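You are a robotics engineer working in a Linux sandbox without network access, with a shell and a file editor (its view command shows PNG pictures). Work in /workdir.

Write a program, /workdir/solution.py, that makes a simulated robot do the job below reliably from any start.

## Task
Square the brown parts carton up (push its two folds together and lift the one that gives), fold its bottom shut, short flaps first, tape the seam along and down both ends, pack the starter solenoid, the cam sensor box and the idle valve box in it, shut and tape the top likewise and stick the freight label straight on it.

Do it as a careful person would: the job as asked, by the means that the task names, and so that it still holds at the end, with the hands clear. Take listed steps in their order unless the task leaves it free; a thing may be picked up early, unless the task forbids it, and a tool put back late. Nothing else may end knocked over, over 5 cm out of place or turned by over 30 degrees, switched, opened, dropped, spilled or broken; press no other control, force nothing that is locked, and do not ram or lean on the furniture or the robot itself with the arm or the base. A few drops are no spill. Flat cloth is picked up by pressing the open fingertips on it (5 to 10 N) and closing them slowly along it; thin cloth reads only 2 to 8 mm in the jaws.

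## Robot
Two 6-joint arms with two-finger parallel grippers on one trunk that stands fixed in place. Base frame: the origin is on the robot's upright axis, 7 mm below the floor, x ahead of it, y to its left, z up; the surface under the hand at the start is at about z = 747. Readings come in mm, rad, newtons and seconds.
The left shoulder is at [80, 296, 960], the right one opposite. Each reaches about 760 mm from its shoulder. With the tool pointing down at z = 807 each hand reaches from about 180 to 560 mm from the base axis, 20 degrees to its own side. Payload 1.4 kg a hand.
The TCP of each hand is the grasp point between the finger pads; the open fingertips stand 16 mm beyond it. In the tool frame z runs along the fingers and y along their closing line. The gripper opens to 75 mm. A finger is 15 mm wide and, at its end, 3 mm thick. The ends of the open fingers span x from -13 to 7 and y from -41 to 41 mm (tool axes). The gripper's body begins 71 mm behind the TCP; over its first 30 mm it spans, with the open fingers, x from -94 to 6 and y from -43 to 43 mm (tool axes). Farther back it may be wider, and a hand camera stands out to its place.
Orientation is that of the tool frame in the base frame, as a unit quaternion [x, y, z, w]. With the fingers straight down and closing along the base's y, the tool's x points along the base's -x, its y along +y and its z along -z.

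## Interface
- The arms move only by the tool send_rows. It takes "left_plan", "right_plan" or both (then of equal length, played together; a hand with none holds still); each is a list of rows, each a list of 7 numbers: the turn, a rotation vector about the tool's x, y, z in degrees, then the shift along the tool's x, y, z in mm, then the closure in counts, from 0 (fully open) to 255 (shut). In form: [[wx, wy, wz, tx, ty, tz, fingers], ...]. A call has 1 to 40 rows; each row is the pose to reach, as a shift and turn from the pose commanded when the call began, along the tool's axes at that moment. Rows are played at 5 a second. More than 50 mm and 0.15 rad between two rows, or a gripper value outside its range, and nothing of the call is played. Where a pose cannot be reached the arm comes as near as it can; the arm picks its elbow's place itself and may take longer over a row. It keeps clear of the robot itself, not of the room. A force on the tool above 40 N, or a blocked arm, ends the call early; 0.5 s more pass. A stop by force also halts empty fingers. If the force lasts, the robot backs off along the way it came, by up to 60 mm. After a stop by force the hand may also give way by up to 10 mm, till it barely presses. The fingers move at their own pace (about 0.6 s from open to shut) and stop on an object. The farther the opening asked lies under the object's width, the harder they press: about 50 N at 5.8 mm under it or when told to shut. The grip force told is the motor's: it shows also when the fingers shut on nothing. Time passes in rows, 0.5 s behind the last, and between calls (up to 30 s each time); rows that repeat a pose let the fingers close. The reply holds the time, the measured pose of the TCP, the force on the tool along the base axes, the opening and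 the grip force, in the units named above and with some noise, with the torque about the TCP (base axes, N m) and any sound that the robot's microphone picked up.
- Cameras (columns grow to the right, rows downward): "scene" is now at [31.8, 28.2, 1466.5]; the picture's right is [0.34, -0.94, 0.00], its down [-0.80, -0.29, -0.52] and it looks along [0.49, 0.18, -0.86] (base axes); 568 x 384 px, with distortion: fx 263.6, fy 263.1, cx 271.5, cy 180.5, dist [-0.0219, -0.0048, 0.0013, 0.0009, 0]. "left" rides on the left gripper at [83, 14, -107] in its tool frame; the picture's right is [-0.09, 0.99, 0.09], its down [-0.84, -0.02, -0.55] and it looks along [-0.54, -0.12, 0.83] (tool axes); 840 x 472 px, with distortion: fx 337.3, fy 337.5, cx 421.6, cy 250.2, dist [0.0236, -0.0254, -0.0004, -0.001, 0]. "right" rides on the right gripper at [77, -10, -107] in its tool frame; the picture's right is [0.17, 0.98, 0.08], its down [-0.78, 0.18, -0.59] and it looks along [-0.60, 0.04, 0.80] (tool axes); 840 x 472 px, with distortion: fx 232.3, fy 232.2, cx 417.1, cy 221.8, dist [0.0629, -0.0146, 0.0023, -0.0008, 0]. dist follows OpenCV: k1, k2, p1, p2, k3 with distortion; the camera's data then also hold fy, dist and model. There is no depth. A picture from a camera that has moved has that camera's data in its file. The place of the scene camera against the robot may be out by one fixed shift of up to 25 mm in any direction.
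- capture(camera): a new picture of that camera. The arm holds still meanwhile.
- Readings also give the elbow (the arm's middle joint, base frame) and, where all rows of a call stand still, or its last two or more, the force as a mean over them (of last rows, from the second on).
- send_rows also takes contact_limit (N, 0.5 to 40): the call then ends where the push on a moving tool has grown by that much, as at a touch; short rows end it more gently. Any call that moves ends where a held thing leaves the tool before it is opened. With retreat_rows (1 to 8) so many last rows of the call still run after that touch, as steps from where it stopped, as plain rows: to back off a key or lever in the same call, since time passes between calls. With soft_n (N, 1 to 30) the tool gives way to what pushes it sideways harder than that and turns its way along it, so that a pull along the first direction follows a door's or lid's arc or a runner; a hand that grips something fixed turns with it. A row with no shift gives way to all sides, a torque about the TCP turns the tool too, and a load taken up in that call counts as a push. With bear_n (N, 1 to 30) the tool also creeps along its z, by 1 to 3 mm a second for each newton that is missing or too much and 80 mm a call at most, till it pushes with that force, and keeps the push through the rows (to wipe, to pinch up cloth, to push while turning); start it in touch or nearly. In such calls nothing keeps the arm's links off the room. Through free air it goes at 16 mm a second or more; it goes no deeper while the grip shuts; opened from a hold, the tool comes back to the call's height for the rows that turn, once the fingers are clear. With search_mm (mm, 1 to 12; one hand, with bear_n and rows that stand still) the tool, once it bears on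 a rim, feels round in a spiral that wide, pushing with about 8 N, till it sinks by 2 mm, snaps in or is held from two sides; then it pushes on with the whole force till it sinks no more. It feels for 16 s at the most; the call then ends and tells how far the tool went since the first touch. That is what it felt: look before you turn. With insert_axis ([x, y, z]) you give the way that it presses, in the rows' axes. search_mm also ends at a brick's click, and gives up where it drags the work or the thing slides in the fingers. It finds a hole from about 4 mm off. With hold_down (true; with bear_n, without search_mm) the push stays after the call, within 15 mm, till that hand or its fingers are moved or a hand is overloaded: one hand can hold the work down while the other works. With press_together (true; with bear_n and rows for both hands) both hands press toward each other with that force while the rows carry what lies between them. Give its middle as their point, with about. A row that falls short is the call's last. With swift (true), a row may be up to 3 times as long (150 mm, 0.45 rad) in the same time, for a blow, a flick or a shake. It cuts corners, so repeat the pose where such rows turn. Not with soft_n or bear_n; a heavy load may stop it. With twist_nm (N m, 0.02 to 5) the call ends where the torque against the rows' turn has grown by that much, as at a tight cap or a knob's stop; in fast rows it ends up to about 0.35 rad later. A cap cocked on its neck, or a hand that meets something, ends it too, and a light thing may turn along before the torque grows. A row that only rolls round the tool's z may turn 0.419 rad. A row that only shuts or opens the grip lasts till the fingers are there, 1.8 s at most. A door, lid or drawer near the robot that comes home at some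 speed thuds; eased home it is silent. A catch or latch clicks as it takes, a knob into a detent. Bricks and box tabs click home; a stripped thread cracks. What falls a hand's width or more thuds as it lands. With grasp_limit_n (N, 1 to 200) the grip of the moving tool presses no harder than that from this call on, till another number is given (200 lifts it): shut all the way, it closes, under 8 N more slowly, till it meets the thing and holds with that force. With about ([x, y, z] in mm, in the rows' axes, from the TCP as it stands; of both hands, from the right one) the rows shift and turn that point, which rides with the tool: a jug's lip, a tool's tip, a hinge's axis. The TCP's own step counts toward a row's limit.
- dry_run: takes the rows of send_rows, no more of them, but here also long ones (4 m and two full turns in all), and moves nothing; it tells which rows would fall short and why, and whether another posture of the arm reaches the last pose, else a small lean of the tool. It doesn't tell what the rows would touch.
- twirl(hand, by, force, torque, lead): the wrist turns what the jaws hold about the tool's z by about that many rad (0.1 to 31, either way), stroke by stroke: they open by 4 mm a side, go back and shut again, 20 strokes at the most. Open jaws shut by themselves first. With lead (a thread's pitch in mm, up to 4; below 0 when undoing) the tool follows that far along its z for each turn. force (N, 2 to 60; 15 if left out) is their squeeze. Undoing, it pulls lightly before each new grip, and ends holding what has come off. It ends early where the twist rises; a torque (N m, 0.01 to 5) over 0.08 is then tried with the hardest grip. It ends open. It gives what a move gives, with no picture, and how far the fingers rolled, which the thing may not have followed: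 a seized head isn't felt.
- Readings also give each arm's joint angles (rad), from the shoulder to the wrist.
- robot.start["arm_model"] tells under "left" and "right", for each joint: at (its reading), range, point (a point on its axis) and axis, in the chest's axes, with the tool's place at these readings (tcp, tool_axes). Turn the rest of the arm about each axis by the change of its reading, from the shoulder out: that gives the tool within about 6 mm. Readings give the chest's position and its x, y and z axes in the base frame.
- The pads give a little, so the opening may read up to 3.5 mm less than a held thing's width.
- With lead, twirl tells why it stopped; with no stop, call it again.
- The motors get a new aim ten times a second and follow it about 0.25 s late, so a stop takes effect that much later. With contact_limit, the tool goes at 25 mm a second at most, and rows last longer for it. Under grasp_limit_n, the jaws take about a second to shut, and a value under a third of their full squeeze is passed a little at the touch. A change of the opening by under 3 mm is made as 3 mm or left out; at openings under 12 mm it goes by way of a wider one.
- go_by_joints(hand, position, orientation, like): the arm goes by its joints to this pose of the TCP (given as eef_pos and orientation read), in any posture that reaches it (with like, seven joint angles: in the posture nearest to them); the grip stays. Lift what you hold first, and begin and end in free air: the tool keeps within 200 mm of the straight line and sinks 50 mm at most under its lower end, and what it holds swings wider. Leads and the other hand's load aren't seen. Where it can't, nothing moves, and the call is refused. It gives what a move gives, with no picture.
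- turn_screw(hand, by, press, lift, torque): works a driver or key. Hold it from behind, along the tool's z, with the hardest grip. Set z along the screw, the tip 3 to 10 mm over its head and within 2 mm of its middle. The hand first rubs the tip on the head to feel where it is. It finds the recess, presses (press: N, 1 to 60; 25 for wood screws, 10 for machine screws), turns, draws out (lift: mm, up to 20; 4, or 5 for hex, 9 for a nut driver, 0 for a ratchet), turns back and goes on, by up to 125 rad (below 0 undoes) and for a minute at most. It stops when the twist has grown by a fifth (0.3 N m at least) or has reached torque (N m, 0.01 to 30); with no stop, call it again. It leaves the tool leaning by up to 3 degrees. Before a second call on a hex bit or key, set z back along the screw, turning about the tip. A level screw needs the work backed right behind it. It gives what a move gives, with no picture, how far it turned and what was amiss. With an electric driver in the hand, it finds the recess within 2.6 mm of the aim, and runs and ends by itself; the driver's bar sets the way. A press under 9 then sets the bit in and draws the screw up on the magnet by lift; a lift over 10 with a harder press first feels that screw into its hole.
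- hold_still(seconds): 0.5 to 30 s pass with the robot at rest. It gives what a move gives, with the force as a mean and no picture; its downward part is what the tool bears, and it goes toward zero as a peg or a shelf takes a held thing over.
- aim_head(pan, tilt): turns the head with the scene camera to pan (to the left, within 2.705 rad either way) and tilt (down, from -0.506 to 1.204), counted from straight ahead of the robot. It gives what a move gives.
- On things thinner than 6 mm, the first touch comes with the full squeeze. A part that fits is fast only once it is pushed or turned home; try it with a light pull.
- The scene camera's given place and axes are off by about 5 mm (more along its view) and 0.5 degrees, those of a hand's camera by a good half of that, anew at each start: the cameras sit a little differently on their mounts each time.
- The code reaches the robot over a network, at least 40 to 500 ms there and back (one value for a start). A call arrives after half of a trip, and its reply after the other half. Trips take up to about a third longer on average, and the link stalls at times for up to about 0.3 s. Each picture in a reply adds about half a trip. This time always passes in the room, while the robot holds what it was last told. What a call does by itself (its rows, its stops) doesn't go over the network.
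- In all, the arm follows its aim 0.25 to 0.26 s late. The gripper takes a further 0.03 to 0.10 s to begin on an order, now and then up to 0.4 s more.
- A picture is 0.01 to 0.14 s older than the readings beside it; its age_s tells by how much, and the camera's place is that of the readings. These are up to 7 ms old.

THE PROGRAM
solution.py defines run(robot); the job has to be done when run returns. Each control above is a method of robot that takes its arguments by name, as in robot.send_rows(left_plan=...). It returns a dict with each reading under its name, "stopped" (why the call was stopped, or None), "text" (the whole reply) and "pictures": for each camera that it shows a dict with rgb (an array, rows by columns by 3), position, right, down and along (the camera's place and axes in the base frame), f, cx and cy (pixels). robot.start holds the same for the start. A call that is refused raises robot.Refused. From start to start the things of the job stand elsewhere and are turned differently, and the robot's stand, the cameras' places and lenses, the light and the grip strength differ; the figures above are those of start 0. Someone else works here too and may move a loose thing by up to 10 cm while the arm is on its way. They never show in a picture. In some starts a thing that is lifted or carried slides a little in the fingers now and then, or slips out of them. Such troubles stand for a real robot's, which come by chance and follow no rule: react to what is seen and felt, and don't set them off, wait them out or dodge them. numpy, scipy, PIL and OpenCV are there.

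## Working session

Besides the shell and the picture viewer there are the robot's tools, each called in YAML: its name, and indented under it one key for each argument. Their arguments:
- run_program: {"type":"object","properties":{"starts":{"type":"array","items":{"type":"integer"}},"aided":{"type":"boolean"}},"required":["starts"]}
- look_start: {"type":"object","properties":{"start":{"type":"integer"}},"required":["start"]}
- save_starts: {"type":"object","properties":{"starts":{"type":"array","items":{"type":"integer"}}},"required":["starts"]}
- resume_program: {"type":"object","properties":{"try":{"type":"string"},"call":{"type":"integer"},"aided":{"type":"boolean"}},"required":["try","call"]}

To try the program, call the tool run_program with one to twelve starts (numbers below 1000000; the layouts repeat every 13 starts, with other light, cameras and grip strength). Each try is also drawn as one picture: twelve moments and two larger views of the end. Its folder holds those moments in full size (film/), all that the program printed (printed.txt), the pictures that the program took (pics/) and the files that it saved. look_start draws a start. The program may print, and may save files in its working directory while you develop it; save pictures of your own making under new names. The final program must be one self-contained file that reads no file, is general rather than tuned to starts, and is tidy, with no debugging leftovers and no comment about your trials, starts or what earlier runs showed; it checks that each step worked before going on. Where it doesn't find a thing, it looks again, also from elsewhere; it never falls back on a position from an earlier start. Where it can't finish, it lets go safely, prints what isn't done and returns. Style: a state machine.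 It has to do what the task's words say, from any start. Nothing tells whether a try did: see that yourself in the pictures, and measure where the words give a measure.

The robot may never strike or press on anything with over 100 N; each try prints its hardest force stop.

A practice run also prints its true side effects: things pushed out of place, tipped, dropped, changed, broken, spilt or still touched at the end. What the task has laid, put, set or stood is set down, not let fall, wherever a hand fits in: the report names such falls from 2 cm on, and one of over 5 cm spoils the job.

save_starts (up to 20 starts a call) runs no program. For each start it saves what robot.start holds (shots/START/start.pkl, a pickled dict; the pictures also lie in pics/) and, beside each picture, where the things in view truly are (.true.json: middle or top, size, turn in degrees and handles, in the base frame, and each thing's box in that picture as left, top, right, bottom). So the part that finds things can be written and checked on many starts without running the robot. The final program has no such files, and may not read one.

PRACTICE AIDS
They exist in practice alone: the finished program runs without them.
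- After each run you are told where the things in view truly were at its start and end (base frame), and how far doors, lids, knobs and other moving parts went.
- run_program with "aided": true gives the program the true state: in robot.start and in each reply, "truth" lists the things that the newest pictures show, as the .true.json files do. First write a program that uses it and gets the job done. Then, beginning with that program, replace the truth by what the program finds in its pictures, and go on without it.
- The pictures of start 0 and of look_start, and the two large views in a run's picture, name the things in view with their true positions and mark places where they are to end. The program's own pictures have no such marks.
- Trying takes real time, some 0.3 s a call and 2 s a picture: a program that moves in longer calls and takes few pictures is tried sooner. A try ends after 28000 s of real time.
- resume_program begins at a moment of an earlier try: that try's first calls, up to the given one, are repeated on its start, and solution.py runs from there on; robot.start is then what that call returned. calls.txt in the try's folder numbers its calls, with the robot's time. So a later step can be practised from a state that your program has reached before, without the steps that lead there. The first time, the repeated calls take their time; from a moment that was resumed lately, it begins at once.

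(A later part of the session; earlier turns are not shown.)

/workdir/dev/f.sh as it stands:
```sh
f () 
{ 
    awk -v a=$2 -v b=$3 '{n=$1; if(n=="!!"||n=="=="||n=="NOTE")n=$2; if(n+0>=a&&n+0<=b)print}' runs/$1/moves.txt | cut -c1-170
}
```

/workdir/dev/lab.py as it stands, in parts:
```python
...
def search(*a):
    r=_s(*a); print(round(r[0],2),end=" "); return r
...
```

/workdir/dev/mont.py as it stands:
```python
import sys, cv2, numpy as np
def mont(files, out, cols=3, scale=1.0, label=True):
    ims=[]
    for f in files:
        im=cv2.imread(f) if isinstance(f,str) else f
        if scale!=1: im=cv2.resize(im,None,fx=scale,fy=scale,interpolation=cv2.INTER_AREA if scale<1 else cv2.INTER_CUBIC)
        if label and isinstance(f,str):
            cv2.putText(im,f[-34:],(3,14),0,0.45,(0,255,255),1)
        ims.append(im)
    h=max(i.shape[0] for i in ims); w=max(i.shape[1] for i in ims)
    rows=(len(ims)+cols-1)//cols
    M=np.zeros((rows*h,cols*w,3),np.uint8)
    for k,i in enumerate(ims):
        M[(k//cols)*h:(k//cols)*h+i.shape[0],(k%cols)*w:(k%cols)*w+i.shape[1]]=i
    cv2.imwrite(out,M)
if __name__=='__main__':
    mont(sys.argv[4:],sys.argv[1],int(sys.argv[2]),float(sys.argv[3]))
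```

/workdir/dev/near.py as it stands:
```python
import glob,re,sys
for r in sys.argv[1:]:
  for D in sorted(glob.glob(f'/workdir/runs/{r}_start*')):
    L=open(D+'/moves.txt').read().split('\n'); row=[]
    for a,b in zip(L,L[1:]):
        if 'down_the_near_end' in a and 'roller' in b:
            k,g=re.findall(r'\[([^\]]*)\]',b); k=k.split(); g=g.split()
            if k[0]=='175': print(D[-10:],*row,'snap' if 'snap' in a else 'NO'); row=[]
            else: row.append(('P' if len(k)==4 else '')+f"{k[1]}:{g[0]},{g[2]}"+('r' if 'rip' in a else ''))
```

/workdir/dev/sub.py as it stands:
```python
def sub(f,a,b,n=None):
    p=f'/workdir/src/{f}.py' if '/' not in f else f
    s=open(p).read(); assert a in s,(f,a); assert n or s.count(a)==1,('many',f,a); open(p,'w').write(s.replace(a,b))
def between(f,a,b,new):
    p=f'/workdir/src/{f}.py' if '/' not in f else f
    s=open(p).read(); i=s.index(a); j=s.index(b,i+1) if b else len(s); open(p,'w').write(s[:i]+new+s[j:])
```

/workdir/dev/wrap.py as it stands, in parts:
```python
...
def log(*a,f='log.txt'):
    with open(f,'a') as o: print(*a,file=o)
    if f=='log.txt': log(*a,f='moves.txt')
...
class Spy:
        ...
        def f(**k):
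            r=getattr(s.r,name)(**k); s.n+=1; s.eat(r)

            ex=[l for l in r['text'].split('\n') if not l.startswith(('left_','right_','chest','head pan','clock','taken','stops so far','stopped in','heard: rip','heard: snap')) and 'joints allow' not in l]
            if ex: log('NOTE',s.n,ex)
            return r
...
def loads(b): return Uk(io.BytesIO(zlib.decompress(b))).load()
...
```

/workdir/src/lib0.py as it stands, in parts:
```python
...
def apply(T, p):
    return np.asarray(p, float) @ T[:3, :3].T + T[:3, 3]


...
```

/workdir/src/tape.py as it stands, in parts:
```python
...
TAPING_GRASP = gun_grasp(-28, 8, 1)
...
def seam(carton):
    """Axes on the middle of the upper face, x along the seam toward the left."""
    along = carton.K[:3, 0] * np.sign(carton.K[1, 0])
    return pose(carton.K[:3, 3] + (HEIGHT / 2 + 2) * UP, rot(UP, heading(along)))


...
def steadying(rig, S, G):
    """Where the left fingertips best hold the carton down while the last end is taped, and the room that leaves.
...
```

View /tmp/a.png

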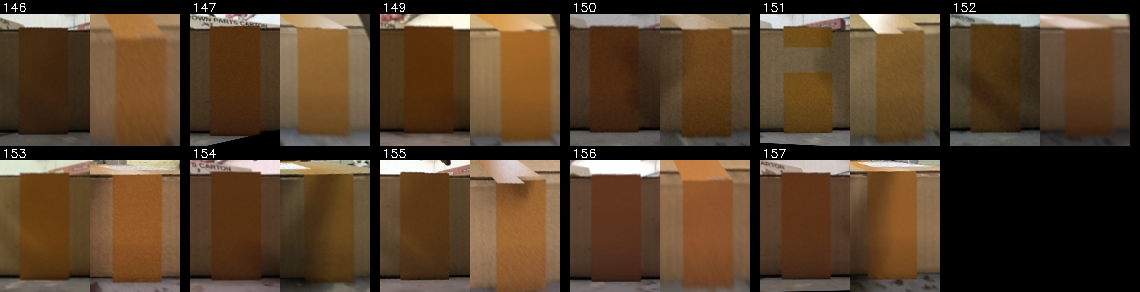

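```bash
cd /workdir && python3 dev/near.py 127 | grep -E "151|155" | cut -c1-170; sed -n 160,370p src/tape.py; sed -n 1,12p src/tape.py
```

```text
7_start151 12:105,10r -6:139,-2 -14:134,-11 -12:135,-11 -9:135,-9 P-22:96,11r -9:136,-7 -17:135,-12 P-30:127,-20r P-58:127,-48r snap
7_start151 12:106,7r -6:138,-4 -12:135,-11 -9:135,-9 P-22:114,-13r P-58:113,-53 snap
7_start155 12:105,8r -6:138,-2 -14:135,-11 -11:136,-11 -8:135,-8 P-21:126,-8r -8:138,-7 -17:134,-12 P-30:126,-20 P-58:126,-49r snap
7_start155 12:107,8r -6:139,-4 -12:135,-9 P-25:126,-15r P-58:126,-49r snap
7_start155 12:106,6r -6:140,-3 -13:134,-10 P-26:127,-19r P-58:126,-52r snap
    for _ in range(5):
        if gun.rest[1] and not (roll_gun(rig, gun) or draw_gun_out(rig, gun)):
            break
    if gun.rest[1]:
        raise Failed("the tape gun lies on a wrong side")


def ready_gun(rig, gun):
    """Sees to it that the gun lies out of the carton's way, ready to be gripped for taping."""
    right_gun(rig, gun)
    for _ in range(5):
        if taping_grasp_room(rig, gun.P) < 6 or gun.P[1, 3] > -430:
            move_gun(rig, gun, gun_stand(rig, gun))
    park(rig)


def seam(carton):
    """Axes on the middle of the upper face, x along the seam toward the left."""
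    along = carton.K[:3, 0] * np.sign(carton.K[1, 0])
    return pose(carton.K[:3, 3] + (HEIGHT / 2 + 2) * UP, rot(UP, heading(along)))


def gun_at(S, along, up, lean):
    """The gun's pose with its roller at a place in the seam's axes S and its handle leaning."""
    R = rot(Y, lean) @ np.column_stack([-UP, -X, Y])
    return S @ pose(vec(along, 0, up) - R @ ROLLER, R)


def taping_arm(rig, S, G, places):
    """The balls of the right arm and the gun at these places of a stroke, and its joints' least margin."""
    q, margin = rig.arms["right"].joints(np.array([gun_at(S, *place) @ G for place in places]))
    gun = moved(inv(G), np.vstack([Gun.balls(), HANDLE_BERTH]))
    return arm_balls(rig.arms["right"], q, np.vstack([hand_balls(22), gun])), margin.min()


def flap_hold(S, along, up, tilt=52.0):
    """The left hand astride the seam, its fingers' sloped edges on both long flaps."""
    return S @ tip_at(vec(along, 0, up), rot(Y, tilt) @ frame(-UP, -Y), TIP)


def steadying(rig, S, G):
    """Where the left fingertips best hold the carton down while the last end is taped, and the room that leaves.

    They stand on their edges where they can, since the flat of a finger digs into the card."""
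    left, taping = rig.arms["left"], taping_arm(rig, S, G, SECOND_HALF)[0]
    R = attitudes(S[:3, :3] @ vec(-0.35, 0.6, -0.7), 25, 8, 15)
    tools = np.concatenate([tip_at(apply(S, [along, -65, 0]), R, TIP) for along in (10, 40, 70)])
    (down, margin), (above, margin_above) = left.joints(tools), left.joints(tools @ BACK)
    margin = np.minimum(margin, margin_above + 0.05)
    spare = np.minimum(100 * margin, 4 * (moved(tools, behind_tips()) @ vec(0, 0, 1, -1) - S[2, 3]).min(1) + 12)
    good = spare > 0
    spare[good] = np.minimum(spare[good], clearance(rig, "left", down[good], ("carton", "gun", "arm"), 0).min(1) + 12)
    for q, right in ((down, taping.reshape(-1, 4)), (above, taping[[0, -1]].reshape(-1, 4))):
        spare[good] = np.minimum(spare[good], ball_gap(arm_balls(left, q[good], hand_balls(0)), right))
    off_middle = np.linalg.norm((tools @ np.r_[TIP, 1])[:, :3] - S[:3, 3], axis=1)
    best = np.argmax(np.minimum(spare, 23) - 0.1 * off_middle - 14 * np.abs(tools[:, 2, 1]))
    return tools[best], spare[best]


def stroke_rooms(rig, S, G):
    """The rooms that the arms have while they tape the seam S with the gun gripped at G."""
    taping, margin = taping_arm(rig, S, G, FIRST_HALF + SECOND_HALF)
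    yield 100 * margin
    yield box_gap(taping, [box for name, boxes in rig.room.items() if name not in ("carton", "gun") for box in boxes]).min()
    holds = np.array([flap_hold(S, *place) for place in ((45, 3, 34), (45, 0), (100, 3), (155, 70), (45, 85))])
    yield leeway(rig, "left", holds[None], ("carton", "gun", "arm"), 50)[0]
    holding = arm_balls(rig.arms["left"], rig.arms["left"].joints(holds)[0], hand_balls(50))
    yield ball_gap(holding[[0, 0, 1, 1, 2]], taping[:5]).min() - 12
    yield steadying(rig, S, G)[1] - 5


def taping_rooms(rig, carton, end):
    yield footing(rig, carton.boxes())
    yield from stroke_rooms(rig, seam(carton), TAPING_GRASP)
    for side in LONG_SIDES:
        if carton.flaps(end)[side] < 15:
            yield bend_plan(rig, carton, end, side)[0] + 3


class Stroke:
    """One strip of tape: up the far end, along the seam S and down the near end, the gun gripped at G."""

    def __init__(self, rig, gun, S):
        self.rig, self.gun, self.S, self.G = rig, gun, S, TAPING_GRASP
        self.hold, self.weight = None, EDGE_HOLD

    def check_grasp(self):
        self.G = grasp_seen(self.rig, self.gun, self.G)
        self.gun.hold(self.rig, "right", self.G)

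    def roller(self):
        return apply(inv(self.S) @ self.rig.tool("right") @ inv(self.G), ROLLER)

    def key(self, along, up, lean, ahead=0.0, down=0.0, yaw=0.0):
        A = gun_at(self.S @ pose(along * X, rot(UP, yaw)), 0, up, lean)
        return pushing(A @ self.G, ahead * self.S[:3, 0] - down * UP, apply(A, ROLLER))

    def press(self, T, down, ahead=0.0):
        return pushing(T, ahead * self.S[:3, 0] - down * UP, apply(T, TIP))

    def go(self, *keys):
        """Moves the roller while the left hand, if it holds the carton, pushes back. True if tape was heard to run."""
        ways = {"right": [self.key(*key) for key in keys]}
        if self.hold is not None:
            ways["left"] = [self.press(self.hold, self.weight, -0.9 * (*key, 0)[3]) for key in keys]
        self.rig.move(speed=70, rest=2, **ways)
        return "rip" in self.rig.heard

    def settle(self, along, up, lean):
        """Brings the roller to a place in free air against the joints' friction; gives the place to ask for."""
        asked = vec(along, 0, up)
        for _ in range(3):
            miss = (vec(along, 0, up) - self.roller()) * [1, 0, 1]
            if np.abs(miss).max() < 2.5:
                break
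            asked += np.clip(miss, -8, 8)
            self.go((asked[0], asked[2], lean))
        return asked[0], asked[2]

    def shut_flaps(self):
        rig = self.rig
        reach_for_carton(rig, "right", self.key(*FIRST_HALF[0])[0], SHUT)
        travel(rig, "left", flap_hold(self.S, 45, 85), OPEN, rest=0)
        for up, width, force in ((45, 75, 2), (25, 64, 8), (0, 50, 15)):
            self.hold = flap_hold(self.S, 45, up)
            rig.move(speed=70, grips={"left": closure(width)}, left=self.press(self.hold, force))

    def up_the_far_end(self):
        self.hold = flap_hold(self.S, 45, 3, 34)
        self.check_grasp()
        self.go(FIRST_HALF[0])
        if not (self.go(FIRST_HALF[1], (*FIRST_HALF[1], WALL_PUSH))
                or any(self.go((-END, -45, 12, WALL_PUSH + 1, 0, yaw)) for yaw in (3.5, -3.5, 7, -7))):
            self.go(*FIRST_HALF[1::-1])
            raise Failed("the tape does not stick to the far end")
        self.go((-END, -25, 12, WALL_PUSH))
        for up in (0, 8):
            if self.go((-END, up, 12, WALL_PUSH)):
                break
        wall = self.roller()[0] - 2
        self.S = self.S @ pose((wall + END) * X)
        self.go((-END - 5, up, 12))
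        self.hold = flap_hold(self.S, 45, 0)
        self.go((-END - 5, 32, 22), (-109, 30, 35))

    def along_the_seam(self):
        rig = self.rig
        for edge in (-108, -104, -100):
            along, _ = self.settle(edge, 26, 35)
            if self.go((along, OVER + 4, 35), (along, OVER, 35, 0, 5.5)) and self.roller()[2] > 5:
                break
            self.go((-END - 8, 0, 30), (-END - 5, 32, 30), (edge + 4, 30, 35))
        else:
            raise Failed("the roller finds no hold on the seam")
        self.go((along + 6, OVER, 35, 0.5, SEAM_PUSH), (-75, OVER, 35, 1, SEAM_PUSH))
        self.hold = None
        rig.move(speed=80, right=self.key(-45, OVER, 35, 1, SEAM_PUSH),
                 left=[self.press(flap_hold(self.S, *place), force) for *place, force in ((100, 3, 10), (130, 12, 0), (155, 70, 0))])
        park(rig, "left")
        self.go((85, OVER, 45, 1, SEAM_PUSH))

    def down_the_near_end(self):
        rig = self.rig
        T, _ = steadying(rig, self.S, self.G)
        travel(rig, "left", T @ BACK, SHUT)
        rig.move(speed=100, left=[T, self.press(T, TIP_HOLD)])
        self.hold, self.weight = T, TIP_HOLD
        asked = 85
        for edge in (106, 110):
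            asked += edge - self.roller()[0]
            if self.go((asked, OVER, 50, 1, 6.5)) and self.roller()[0] > 102:
                break
        self.go((108, OVER + 4, 50), (110, 28, 52), (END + 9, 26, 54), (END + 7, -6, 54))
        for edge in (-8, -12, -17):
            _, up = self.settle(END + 6, edge, 54)
            self.go((END, up, 54), (END, up - 3, 54, -3.5), (END, up - 13, 54, -WALL_PUSH))
            if self.roller()[2] < -8:
                break
            self.go((END + 8, up, 54))
        self.go((END, -58, 54, -WALL_PUSH))
        self.go((END, -58, 54), *SECOND_HALF[-2:])
        cut, self.hold = "snap" in rig.heard, None
        rig.move(left=[T, T @ BACK])
        park(rig, "left")
        if not cut:
            raise Failed("the tape was not heard to part at the near end")


def seam_gapes(rig, carton):
    """Whether the carton's dark inside shows between the long flaps."""
    view, shades, _ = survey(rig)
    brightness = pick(shades, view.project(apply(seam(carton), patch(0, 0, 0, 110, 70, 5)))[None])[..., 2]
    return np.percentile(brightness, 75) - np.percentile(brightness, 5) > 1.3


def tape(rig, carton, gun, end):
    """Takes the gun, shuts the long flaps and lays one strip. Gives the grasp by which the gun is still held."""
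    stroke = Stroke(rig, gun, seam(carton))
    lift_gun(rig, gun, stroke.G)
    rig.move(rest=3, right=pose(70 * UP) @ gun.P @ stroke.G)
    stroke.check_grasp()
    stroke.shut_flaps()
    stroke.up_the_far_end()
    carton.square, carton.flaps(end)[:] = 90.0, 90
    carton.become(rig, carton)
    stroke.along_the_seam()
    stroke.down_the_near_end()
    return stroke.G
END, OVER = LENGTH / 2 + 2 + ROLLER_RADIUS, ROLLER_RADIUS
WALL_PUSH, SEAM_PUSH, EDGE_HOLD, TIP_HOLD = 5.0, 8.5, 17.0, 11.0
HANDLE_BERTH = vec(-141, -16, 0, 45)
# Places that a stroke passes: the roller along and over the seam, and the handle's lean.
FIRST_HALF = ((-165, -48, 12), (-END, -48, 12), (-END, 30, 20), (-108, OVER, 35), (-45, OVER, 35))
SECOND_HALF = ((85, OVER, 45), (END, 26, 54), (END, -10, 54), (END, -60, 54), (160, -50, 50), (175, 60, 45))


def gun_grasp(along, tilt, face, roll=0):
    """The tool's pose in the axes of a gun that has rolled so far; with face 1 the hand's camera is on the roller's side."""
    return pose([along, -16, 0], rot(X, -roll) @ rot(Y, -tilt) @ frame(-UP, -face * Y))
```

```bash
cd /workdir && . dev/f.sh; n=$(grep "== .* tape_top" runs/127_start151/log.txt | awk '{print $2}'); f 127_start151 $((n+8)) $((n+46)) | cut -c1-175
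```

```text
  420 travel<shut_flaps l[412 -119 934] d[-2 -1 1] r[0 0 0] F[-2 1 -1] o74.8
  421 shut_flaps<tape l[412 -116 894] d[-2 1 1] r[1 1 0] F[-1 2 1] o74.8
  422 shut_flaps<tape l[412 -114 868] d[-2 4 -5] r[1 1 0] F[-1 0 7] o62.5
  423 shut_flaps<tape l[416 -119 851] d[2 -1 3] r[-1 -1 0] F[0 0 15] o50.4
424  grasp [ 0.1  1.2 -1.3] [0.  0.4 0. ] 1.0
  425 up_the_far_end<tape r[570 -273 974] d[-1 1 3] r[0 0 0] F[-1 0 -3] o21.8 l[419 -123 854] d[2 -3 0] r[-1 -1 0] F[0 1 17] o50.4
  426 up_the_far_end<tape r[545 -249 970] d[0 1 -1] r[1 0 1] F[3 -3 -5] o21.8 l[420 -125 856] d[4 -5 1] r[-1 -1 0] F[-3 3 16] o50.4 rip
  427 up_the_far_end<tape r[545 -248 991] d[0 1 -4] r[0 1 0] F[5 -4 -5] o21.8 l[420 -125 856] d[4 -5 1] r[-1 -1 0] F[-3 3 17] o50.4 rip
  428 up_the_far_end<tape r[545 -248 1015] d[-1 1 -5] r[0 1 0] F[4 -3 -4] o21.8 l[420 -125 856] d[4 -5 1] r[-1 -1 0] F[-2 3 16] o50.4 rip
  429 up_the_far_end<tape r[548 -251 1020] d[0 0 0] r[0 0 0] F[-1 1 -4] o21.8 l[419 -123 854] d[3 -3 0] r[-1 -1 0] F[0 0 16] o50.4
  430 up_the_far_end<tape r[482 -185 1036] d[1 -1 2] r[0 0 0] F[0 -1 -3] o21.8 l[416 -116 850] d[3 0 2] r[0 -1 0] F[0 0 16] o50.4
  431 settle<along_the_seam r[479 -182 1028] d[0 0 4] r[0 0 0] F[-1 0 -3] o21.8 l[416 -116 850] d[3 0 2] r[0 -1 0] F[1 0 16] o50.4
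  432 along_the_seam<tape r[478 -181 1014] d[-1 0 -2] r[0 1 0] F[0 0 2] o21.8 l[416 -116 850] d[3 0 2] r[0 -1 0] F[1 0 17] o50.4 rip
  433 along_the_seam<tape r[455 -158 1012] d[-2 1 -5] r[0 1 0] F[1 0 3] o21.8 l[418 -118 851] d[5 -1 3] r[-1 -1 0] F[-1 0 15] o50.4 rip
  434 along_the_seam<tape r[435 -136 1012] d[-1 2 -4] r[0 1 1] F[1 0 5] o21.8 l[337 -36 917] d[1 2 -1] r[0 0 0] F[0 0 -1] o50.4 rip
  435 travel<park l[345 445 1006] d[-2 2 0] r[0 0 0] F[-1 -1 0] o50.4
  436 along_the_seam<tape r[323 -23 999] d[-2 2 -3] r[0 1 1] F[0 -1 4] o21.8 rip rip rip
  437 travel<down_the_near_end l[465 -11 865] d[0 0 -3] r[0 0 0] F[-1 0 -1] o0.0
  438 down_the_near_end<tape l[451 -26 787] d[-3 22 -59] r[9 0 2] F[-1 -1 0] o0.0
  439 down_the_near_end<tape r[305 -3 989] d[-2 2 -3] r[1 1 1] F[1 0 1] o21.8 l[456 -29 787] d[1 20 -59] r[10 -1 1] F[-1 1 0] o0.0 rip
  440 down_the_near_end<tape r[275 27 970] d[1 0 4] r[1 0 0] F[0 0 -3] o21.8 l[451 -26 781] d[-4 22 -65] r[10 0 2] F[1 0 -1] o0.0
  441 settle<down_the_near_end r[277 26 963] d[1 1 3] r[1 0 0] F[0 0 -3] o21.8 l[451 -26 781] d[-4 22 -65] r[10 0 2] F[1 0 0] o0.0
  442 settle<down_the_near_end r[277 25 964] d[1 0 1] r[1 0 0] F[0 0 -4] o21.8 l[451 -26 781] d[-4 22 -65] r[10 0 2] F[1 0 0] o0.0
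  443 down_the_near_end<tape r[286 14 954] d[7 -8 4] r[-2 -2 -3] F[-2 1 -3] o21.8 l[437 -17 778] d[-17 32 -69] r[13 4 2] F[2 0 0] o0.0 rip
  444 down_the_near_end<tape r[285 13 913] d[6 -9 -1] r[-2 -1 -2] F[-2 3 -4] o21.8 l[437 -17 778] d[-18 32 -69] r[13 4 2] F[1 -1 1] o0.0
  445 down_the_near_end<tape r[263 39 1053] d[1 1 4] r[1 0 0] F[1 0 -5] o21.8 l[442 -20 780] d[-13 29 -67] r[12 3 2] F[-2 2 1] o0.0 snap
  446 down_the_near_end<tape l[462 -10 865] d[-3 1 -3] r[0 0 0] F[5 0 0] o0.0
  447 travel<park l[350 444 1006] d[3 1 -1] r[0 0 0] F[2 1 1] o0.0
  448 travel<tape r[426 -600 812] d[1 1 1] r[0 0 0] F[0 0 -4] o21.8
  449 lay_gun<tape r[428 -603 768] d[3 -2 6] r[-1 0 0] F[-1 -1 -4] o21.8
  450 lay_gun<tape r[433 -599 770] d[8 2 9] r[1 -2 0] F[0 0 0] o54.8
  451 lay_gun<tape r[427 -601 820] d[2 0 -2] r[1 0 0] F[0 0 -1] o54.8
  452 travel<park r[172 -606 1006] d[2 -1 0] r[0 0 0] F[1 0 0] o54.8
453  seen 0 [471 -196 -50] d [16 -37 -5] 90 [90 90 90 90] [82] |  |[516 -142 785] y-50 t90
== 454 stick_label 0 1196 s cpu 131
454 lay_label
  455 travel<lay_label l[485 120 838] d[2 -1 3] r[0 0 0] F[0 0 0] o49.7
456  confirm feeder [569 140 21] [570 140 21] 1.0 1.0 T[549 137 808 -69 0]
  457 lay_label<stick_label l[515 134 825] d[0 1 2] r[0 0 0] F[0 1 0] o49.7
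```

```bash
cd /workdir && cat > dev/holds.py <<'E'
import glob,re,sys
for r in sys.argv[1:]:
  for D in sorted(glob.glob(f'/workdir/runs/{r}_start*')):
    L=open(D+'/moves.txt').read().splitlines(); out=[]
    for i,l in enumerate(L):
        if 'travel<down_the_near_end' in l:
            seg=[x for x in L[i+1:i+22] if 'down_the_near_end' in x and ' l[' in x]
            ds=[re.search(r' l\[[^]]*\] d\[([^]]*)\]',x)[1] for x in seg[:-1]]
            seen=next((x for x in L[i:] if ' seen ' in x),'')
            if ds: out.append(f"{l.split()[0]}: {ds[0]} > {ds[-1]} moved {re.search(r'd .([^]]*)',seen)[1]}")
    print(D[-3:],' | '.join(out))
E
python3 dev/holds.py 120 124 127
```

```text
122 216: -1 0 3 > -10 2 3 moved 1 -2 1 | 433: -1 4 1 > -2 4 0 moved 0 0 0
123 217: -3 4 3 > -3 4 3 moved 4 -3 0 | 413: 2 6 1 > 1 6 1 moved 0 0 0
124 217: 4 0 4 > 3 -2 4 moved 2 -1 1 | 448: 1 5 1 > 1 4 1 moved 0 0 0
125 215: -5 6 5 > -5 5 5 moved 1 -3 1 | 457: 1 3 4 > 1 3 5 moved 0 0 0
126 236: 0 0 4 > -10 0 4 moved 3 -3 1 | 432: 2 4 1 > 2 4 1 moved 0 0 0
127 215: -3 2 1 > -4 2 1 moved 1 -2 1 | 432: -2 3 -1 > -3 4 -2 moved 2 -1 -1
128 232: -1 1 3 > -8 0 3 moved 3 -3 2 | 486: 0 6 -1 > 0 6 0 moved 0 0 0
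129 227: 0 1 3 > -10 2 3 moved 1 -3 2 | 514: 0 4 1 > 0 4 2 moved -1 0 0
130 217: -2 1 2 > -10 0 2 moved 2 -3 1 | 455: -1 4 -1 > 0 3 -1 moved 0 0 0
131 218: -4 0 4 > -15 2 4 moved 1 -3 2 | 450: -1 4 -1 > -3 5 -2 moved 0 0 0
132 243: 0 2 3 > 0 2 3 moved 1 -3 3 | 475: 2 3 1 > 1 3 1 moved 0 0 0
133 226: 0 4 2 > 0 3 1 moved 0 -4 2 | 429: 2 6 1 > 2 5 1 moved -1 0 0
134 218: 0 2 3 > -11 4 3 moved 3 -3 1 | 417: -1 5 2 > -1 4 1 moved 0 0 0
135 216: -1 1 3 > -7 1 2 moved 3 -2 2 | 479: 1 3 0 > 0 3 0 moved 0 0 0
136 216: -3 2 2 > -4 -1 2 moved 1 -1 1 | 405: -1 5 0 > -1 5 0 moved 0 0 0
137 218: 2 1 4 > -6 2 4 moved 2 -2 1 | 447: 2 3 1 > 1 2 1 moved 0 0 0
138 249: 4 -1 6 > 4 -2 5 moved 2 -2 1 | 459: 4 4 7 > 4 4 6 moved 0 -1 0
139 226: -5 7 4 > -6 5 4 moved 4 -6 0 | 440: -2 4 3 > -2 4 4 moved -1 0 0
140 232: -3 4 1 > -4 4 1 moved 0 -3 1 | 461: -1 3 -1 > -2 4 0 moved 2 0 -1
141 218: 1 0 3 > 0 -1 3 moved 3 -3 2 | 473: 2 4 1 > 2 4 1 moved 0 0 0
142 229: 0 4 2 > -1 3 2 moved 1 -3 2
143 218: -2 0 3 > -10 1 2 moved 2 -2 1 | 438: -1 5 2 > -1 5 2 moved 0 0 0
144 216: -1 5 3 > -4 4 3 moved 3 -4 1 | 435: 0 5 2 > 0 6 2 moved -1 0 0
145 218: 0 0 6 > -9 1 5 moved 0 -3 3 | 431: 3 3 3 > 3 3 3 moved 0 0 0
146 216: 2 1 2 > 0 0 3 moved 3 -2 1 | 406: -1 4 1 > 0 4 1 moved 0 0 0
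147 214: 0 4 0 > -1 3 0 moved 2 -2 1 | 441: 0 4 -1 > 0 5 -1 moved 0 0 -1
148 
149 246: -3 6 2 > -2 5 3 moved 1 -3 1 | 448: 6 13 -1 > 6 13 0 moved 0 -1 0
150 218: 5 0 5 > -8 2 4 moved 4 -1 1 | 463: 2 7 3 > 2 7 3 moved 0 -1 0
151 242: -3 8 7 > -5 8 6 moved 3 -5 1 | 437: -3 22 -59 > -13 29 -67 moved 16 -37 -5
152 228: -1 1 5 > -4 -2 5 moved 2 -3 2 | 452: 0 5 4 > 0 5 4 moved 0 0 0
153 215: -3 5 3 > -2 5 3 moved 1 -3 1 | 415: 0 7 1 > -1 7 1 moved 1 0 -1
154 233: 1 1 3 > -6 1 3 moved 2 -3 2 | 468: 0 4 1 > 1 4 1 moved 0 0 0
155 227: 0 2 3 > -21 1 2 moved 0 0 0 | 286: 0 0 3 > -6 0 3 moved 2 -4 2 | 506: 2 3 1 > 1 3 0 moved 0 0 0
156 216: 2 1 2 > -13 3 2 moved 2 -2 2 | 446: 0 3 -2 > 0 3 -1 moved 0 0 0
157 215: 1 8 3 > 0 7 3 moved 4 -7 4 | 429: 1 5 2 > 1 5 1 moved 0 0 0
```

```bash
cd /workdir && python3 - <<'E'
exec(open('/workdir/dev/sub.py').read())
sub('tape','''def steadying(rig, S, G):''','''def steadying(rig, S, G, aside=65):''')
sub('tape','''apply(S, [along, -65, 0])''','''apply(S, [along, -aside, 0])''')
E
./mk final; python3 - <<'E'
exec(open('/workdir/dev/pre.py').read())
import re
for s in (146,147,149,150,151,152,153,154,157):
    D=f'runs/127_start{s}'; out=[]
    for n in re.findall(r'(\d+) tape -?1',open(D+'/log.txt').read()) or re.findall(r'(\d+) tape\b',open(D+'/log.txt').read()):
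        job=loads(open(max(f for f in glob.glob(f'{D}/ck_*.pkl') if int(f[-7:-4])<=int(n)),'rb').read())['job']
        out.append([round(steadying(job.rig,seam(job.carton),TAPING_GRASP,a)[1]) for a in (65,58,50)])
    print(s,out)
E
. dev/f.sh; f 124_start143 440 447 | cut -c1-175; f 127_start148 193 210 | cut -c1-170
```

```text
146 [[18, 17, 22], [23, 23, 16]]
147 [[23, 26, 22], [27, 24, 23]]
149 [[26, 22, 32], [26, 22, 33], [21, 19, 3]]
150 [[23, 21, 23], [24, 24, 24]]
151 [[25, 26, 24], [21, 18, 3]]
152 [[17, 23, 25], [24, 24, 22]]
153 [[22, 26, 24], [24, 22, 25]]
154 [[18, 25, 26], [22, 18, 3]]
157 [[22, 27, 23], [23, 23, 22]]
  440 down_the_near_end<tape r[289 41 1008] d[-1 0 -3] r[1 2 0] F[1 0 2] o21.8 l[498 15 870] d[-1 5 2] r[1 1 1] F[-2 2 11] o0.0 rip
  441 down_the_near_end<tape r[250 64 987] d[0 1 3] r[1 0 0] F[0 0 -3] o21.8 l[498 15 870] d[-1 5 2] r[1 1 1] F[-1 1 12] o0.0
  442 settle<down_the_near_end r[254 62 982] d[0 1 4] r[0 0 0] F[0 0 -4] o21.8 l[498 15 870] d[-1 5 2] r[1 1 1] F[-1 1 11] o0.0
  443 down_the_near_end<tape r[263 54 968] d[6 -5 3] r[-1 -1 -2] F[-2 0 -4] o21.8 l[496 16 869] d[-4 5 1] r[1 1 1] F[4 0 12] o0.0 rip
  444 down_the_near_end<tape r[262 54 935] d[6 -5 3] r[-1 -1 -2] F[-2 1 -3] o21.8 l[496 16 869] d[-4 5 1] r[1 1 1] F[2 0 12] o0.0
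  445 down_the_near_end<tape r[236 70 1069] d[0 0 1] r[0 0 0] F[0 0 -4] o21.8 l[498 15 870] d[-1 5 2] r[1 0 1] F[0 2 12] o0.0 snap
  446 down_the_near_end<tape l[498 42 897] d[-1 0 -3] r[0 0 0] F[0 -1 -1] o0.0
  447 travel<park l[323 436 1005] d[1 -2 -1] r[0 0 0] F[0 -1 1] o0.0
  193 descend<lift_gun r[425 -607 768] d[-1 0 1] r[0 0 0] F[-2 1 0] o55.0
  194 lift_gun<tape r[425 -607 768] d[-1 0 2] r[0 0 0] F[-1 0 1] o21.8
  195 tape<tape r[427 -607 838] d[1 0 1] r[0 0 0] F[0 1 -4] o21.8
196  grasp [0.8 0.5 0.8] [ 0.  -1.7  0. ] 1.0
  197 travel<reach_for_carton r[626 -196 1058] d[2 1 6] r[0 -2 0] F[2 0 0] o23.4
!! 199 a move ended early, stopped in row 1 (right hand): the held thing left the tool @ check_arrival<travel<shut_flaps<tape
  199 travel<shut_flaps l[329 426 1006] d[0 0 0] r[0 0 0] F[2 2 0] o74.5
== 199 tape_bottom 1 449 s cpu 31
  200 withdraw<step l[329 426 1006] d[0 0 0] r[0 0 0] F[0 0 0] o74.5 r[630 -197 1070] d[8 1 39] r[-1 -8 1] F[0 0 0] o0.0
  202 withdraw<step r[631 -197 1071] d[8 0 40] r[-1 -9 1] F[0 -1 0] o19.9
  203 back_off<withdraw r[605 -232 1123] d[1 1 -3] r[0 0 0] F[2 1 -1] o19.9
  204 travel<park r[170 -588 1000] d[2 -1 -3] r[0 0 0] F[1 2 -1] o19.9
206  locate gun False 1.0 0.87 T[801 -376 786 79 56]
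206  seen 0 [470 -88 147] d [-21 17 1] 85 [88 38 88 47] [52 0] |  |[520 -25 864] y146 t90
206 seek_all_over
207  locate gun False 1.0 0.87 T[801 -376 786 79 56]
  208 travel<look_down_on r[650 -404 966] d[-3 1 -1] r[0 0 0] F[-1 0 1] o74.9
209  locate gun False 1.0 0.87 T[801 -376 786 79 56]
  210 travel<look_down_on r[644 -346 976] d[-1 0 1] r[0 0 0] F[-1 0 0] o74.9
```

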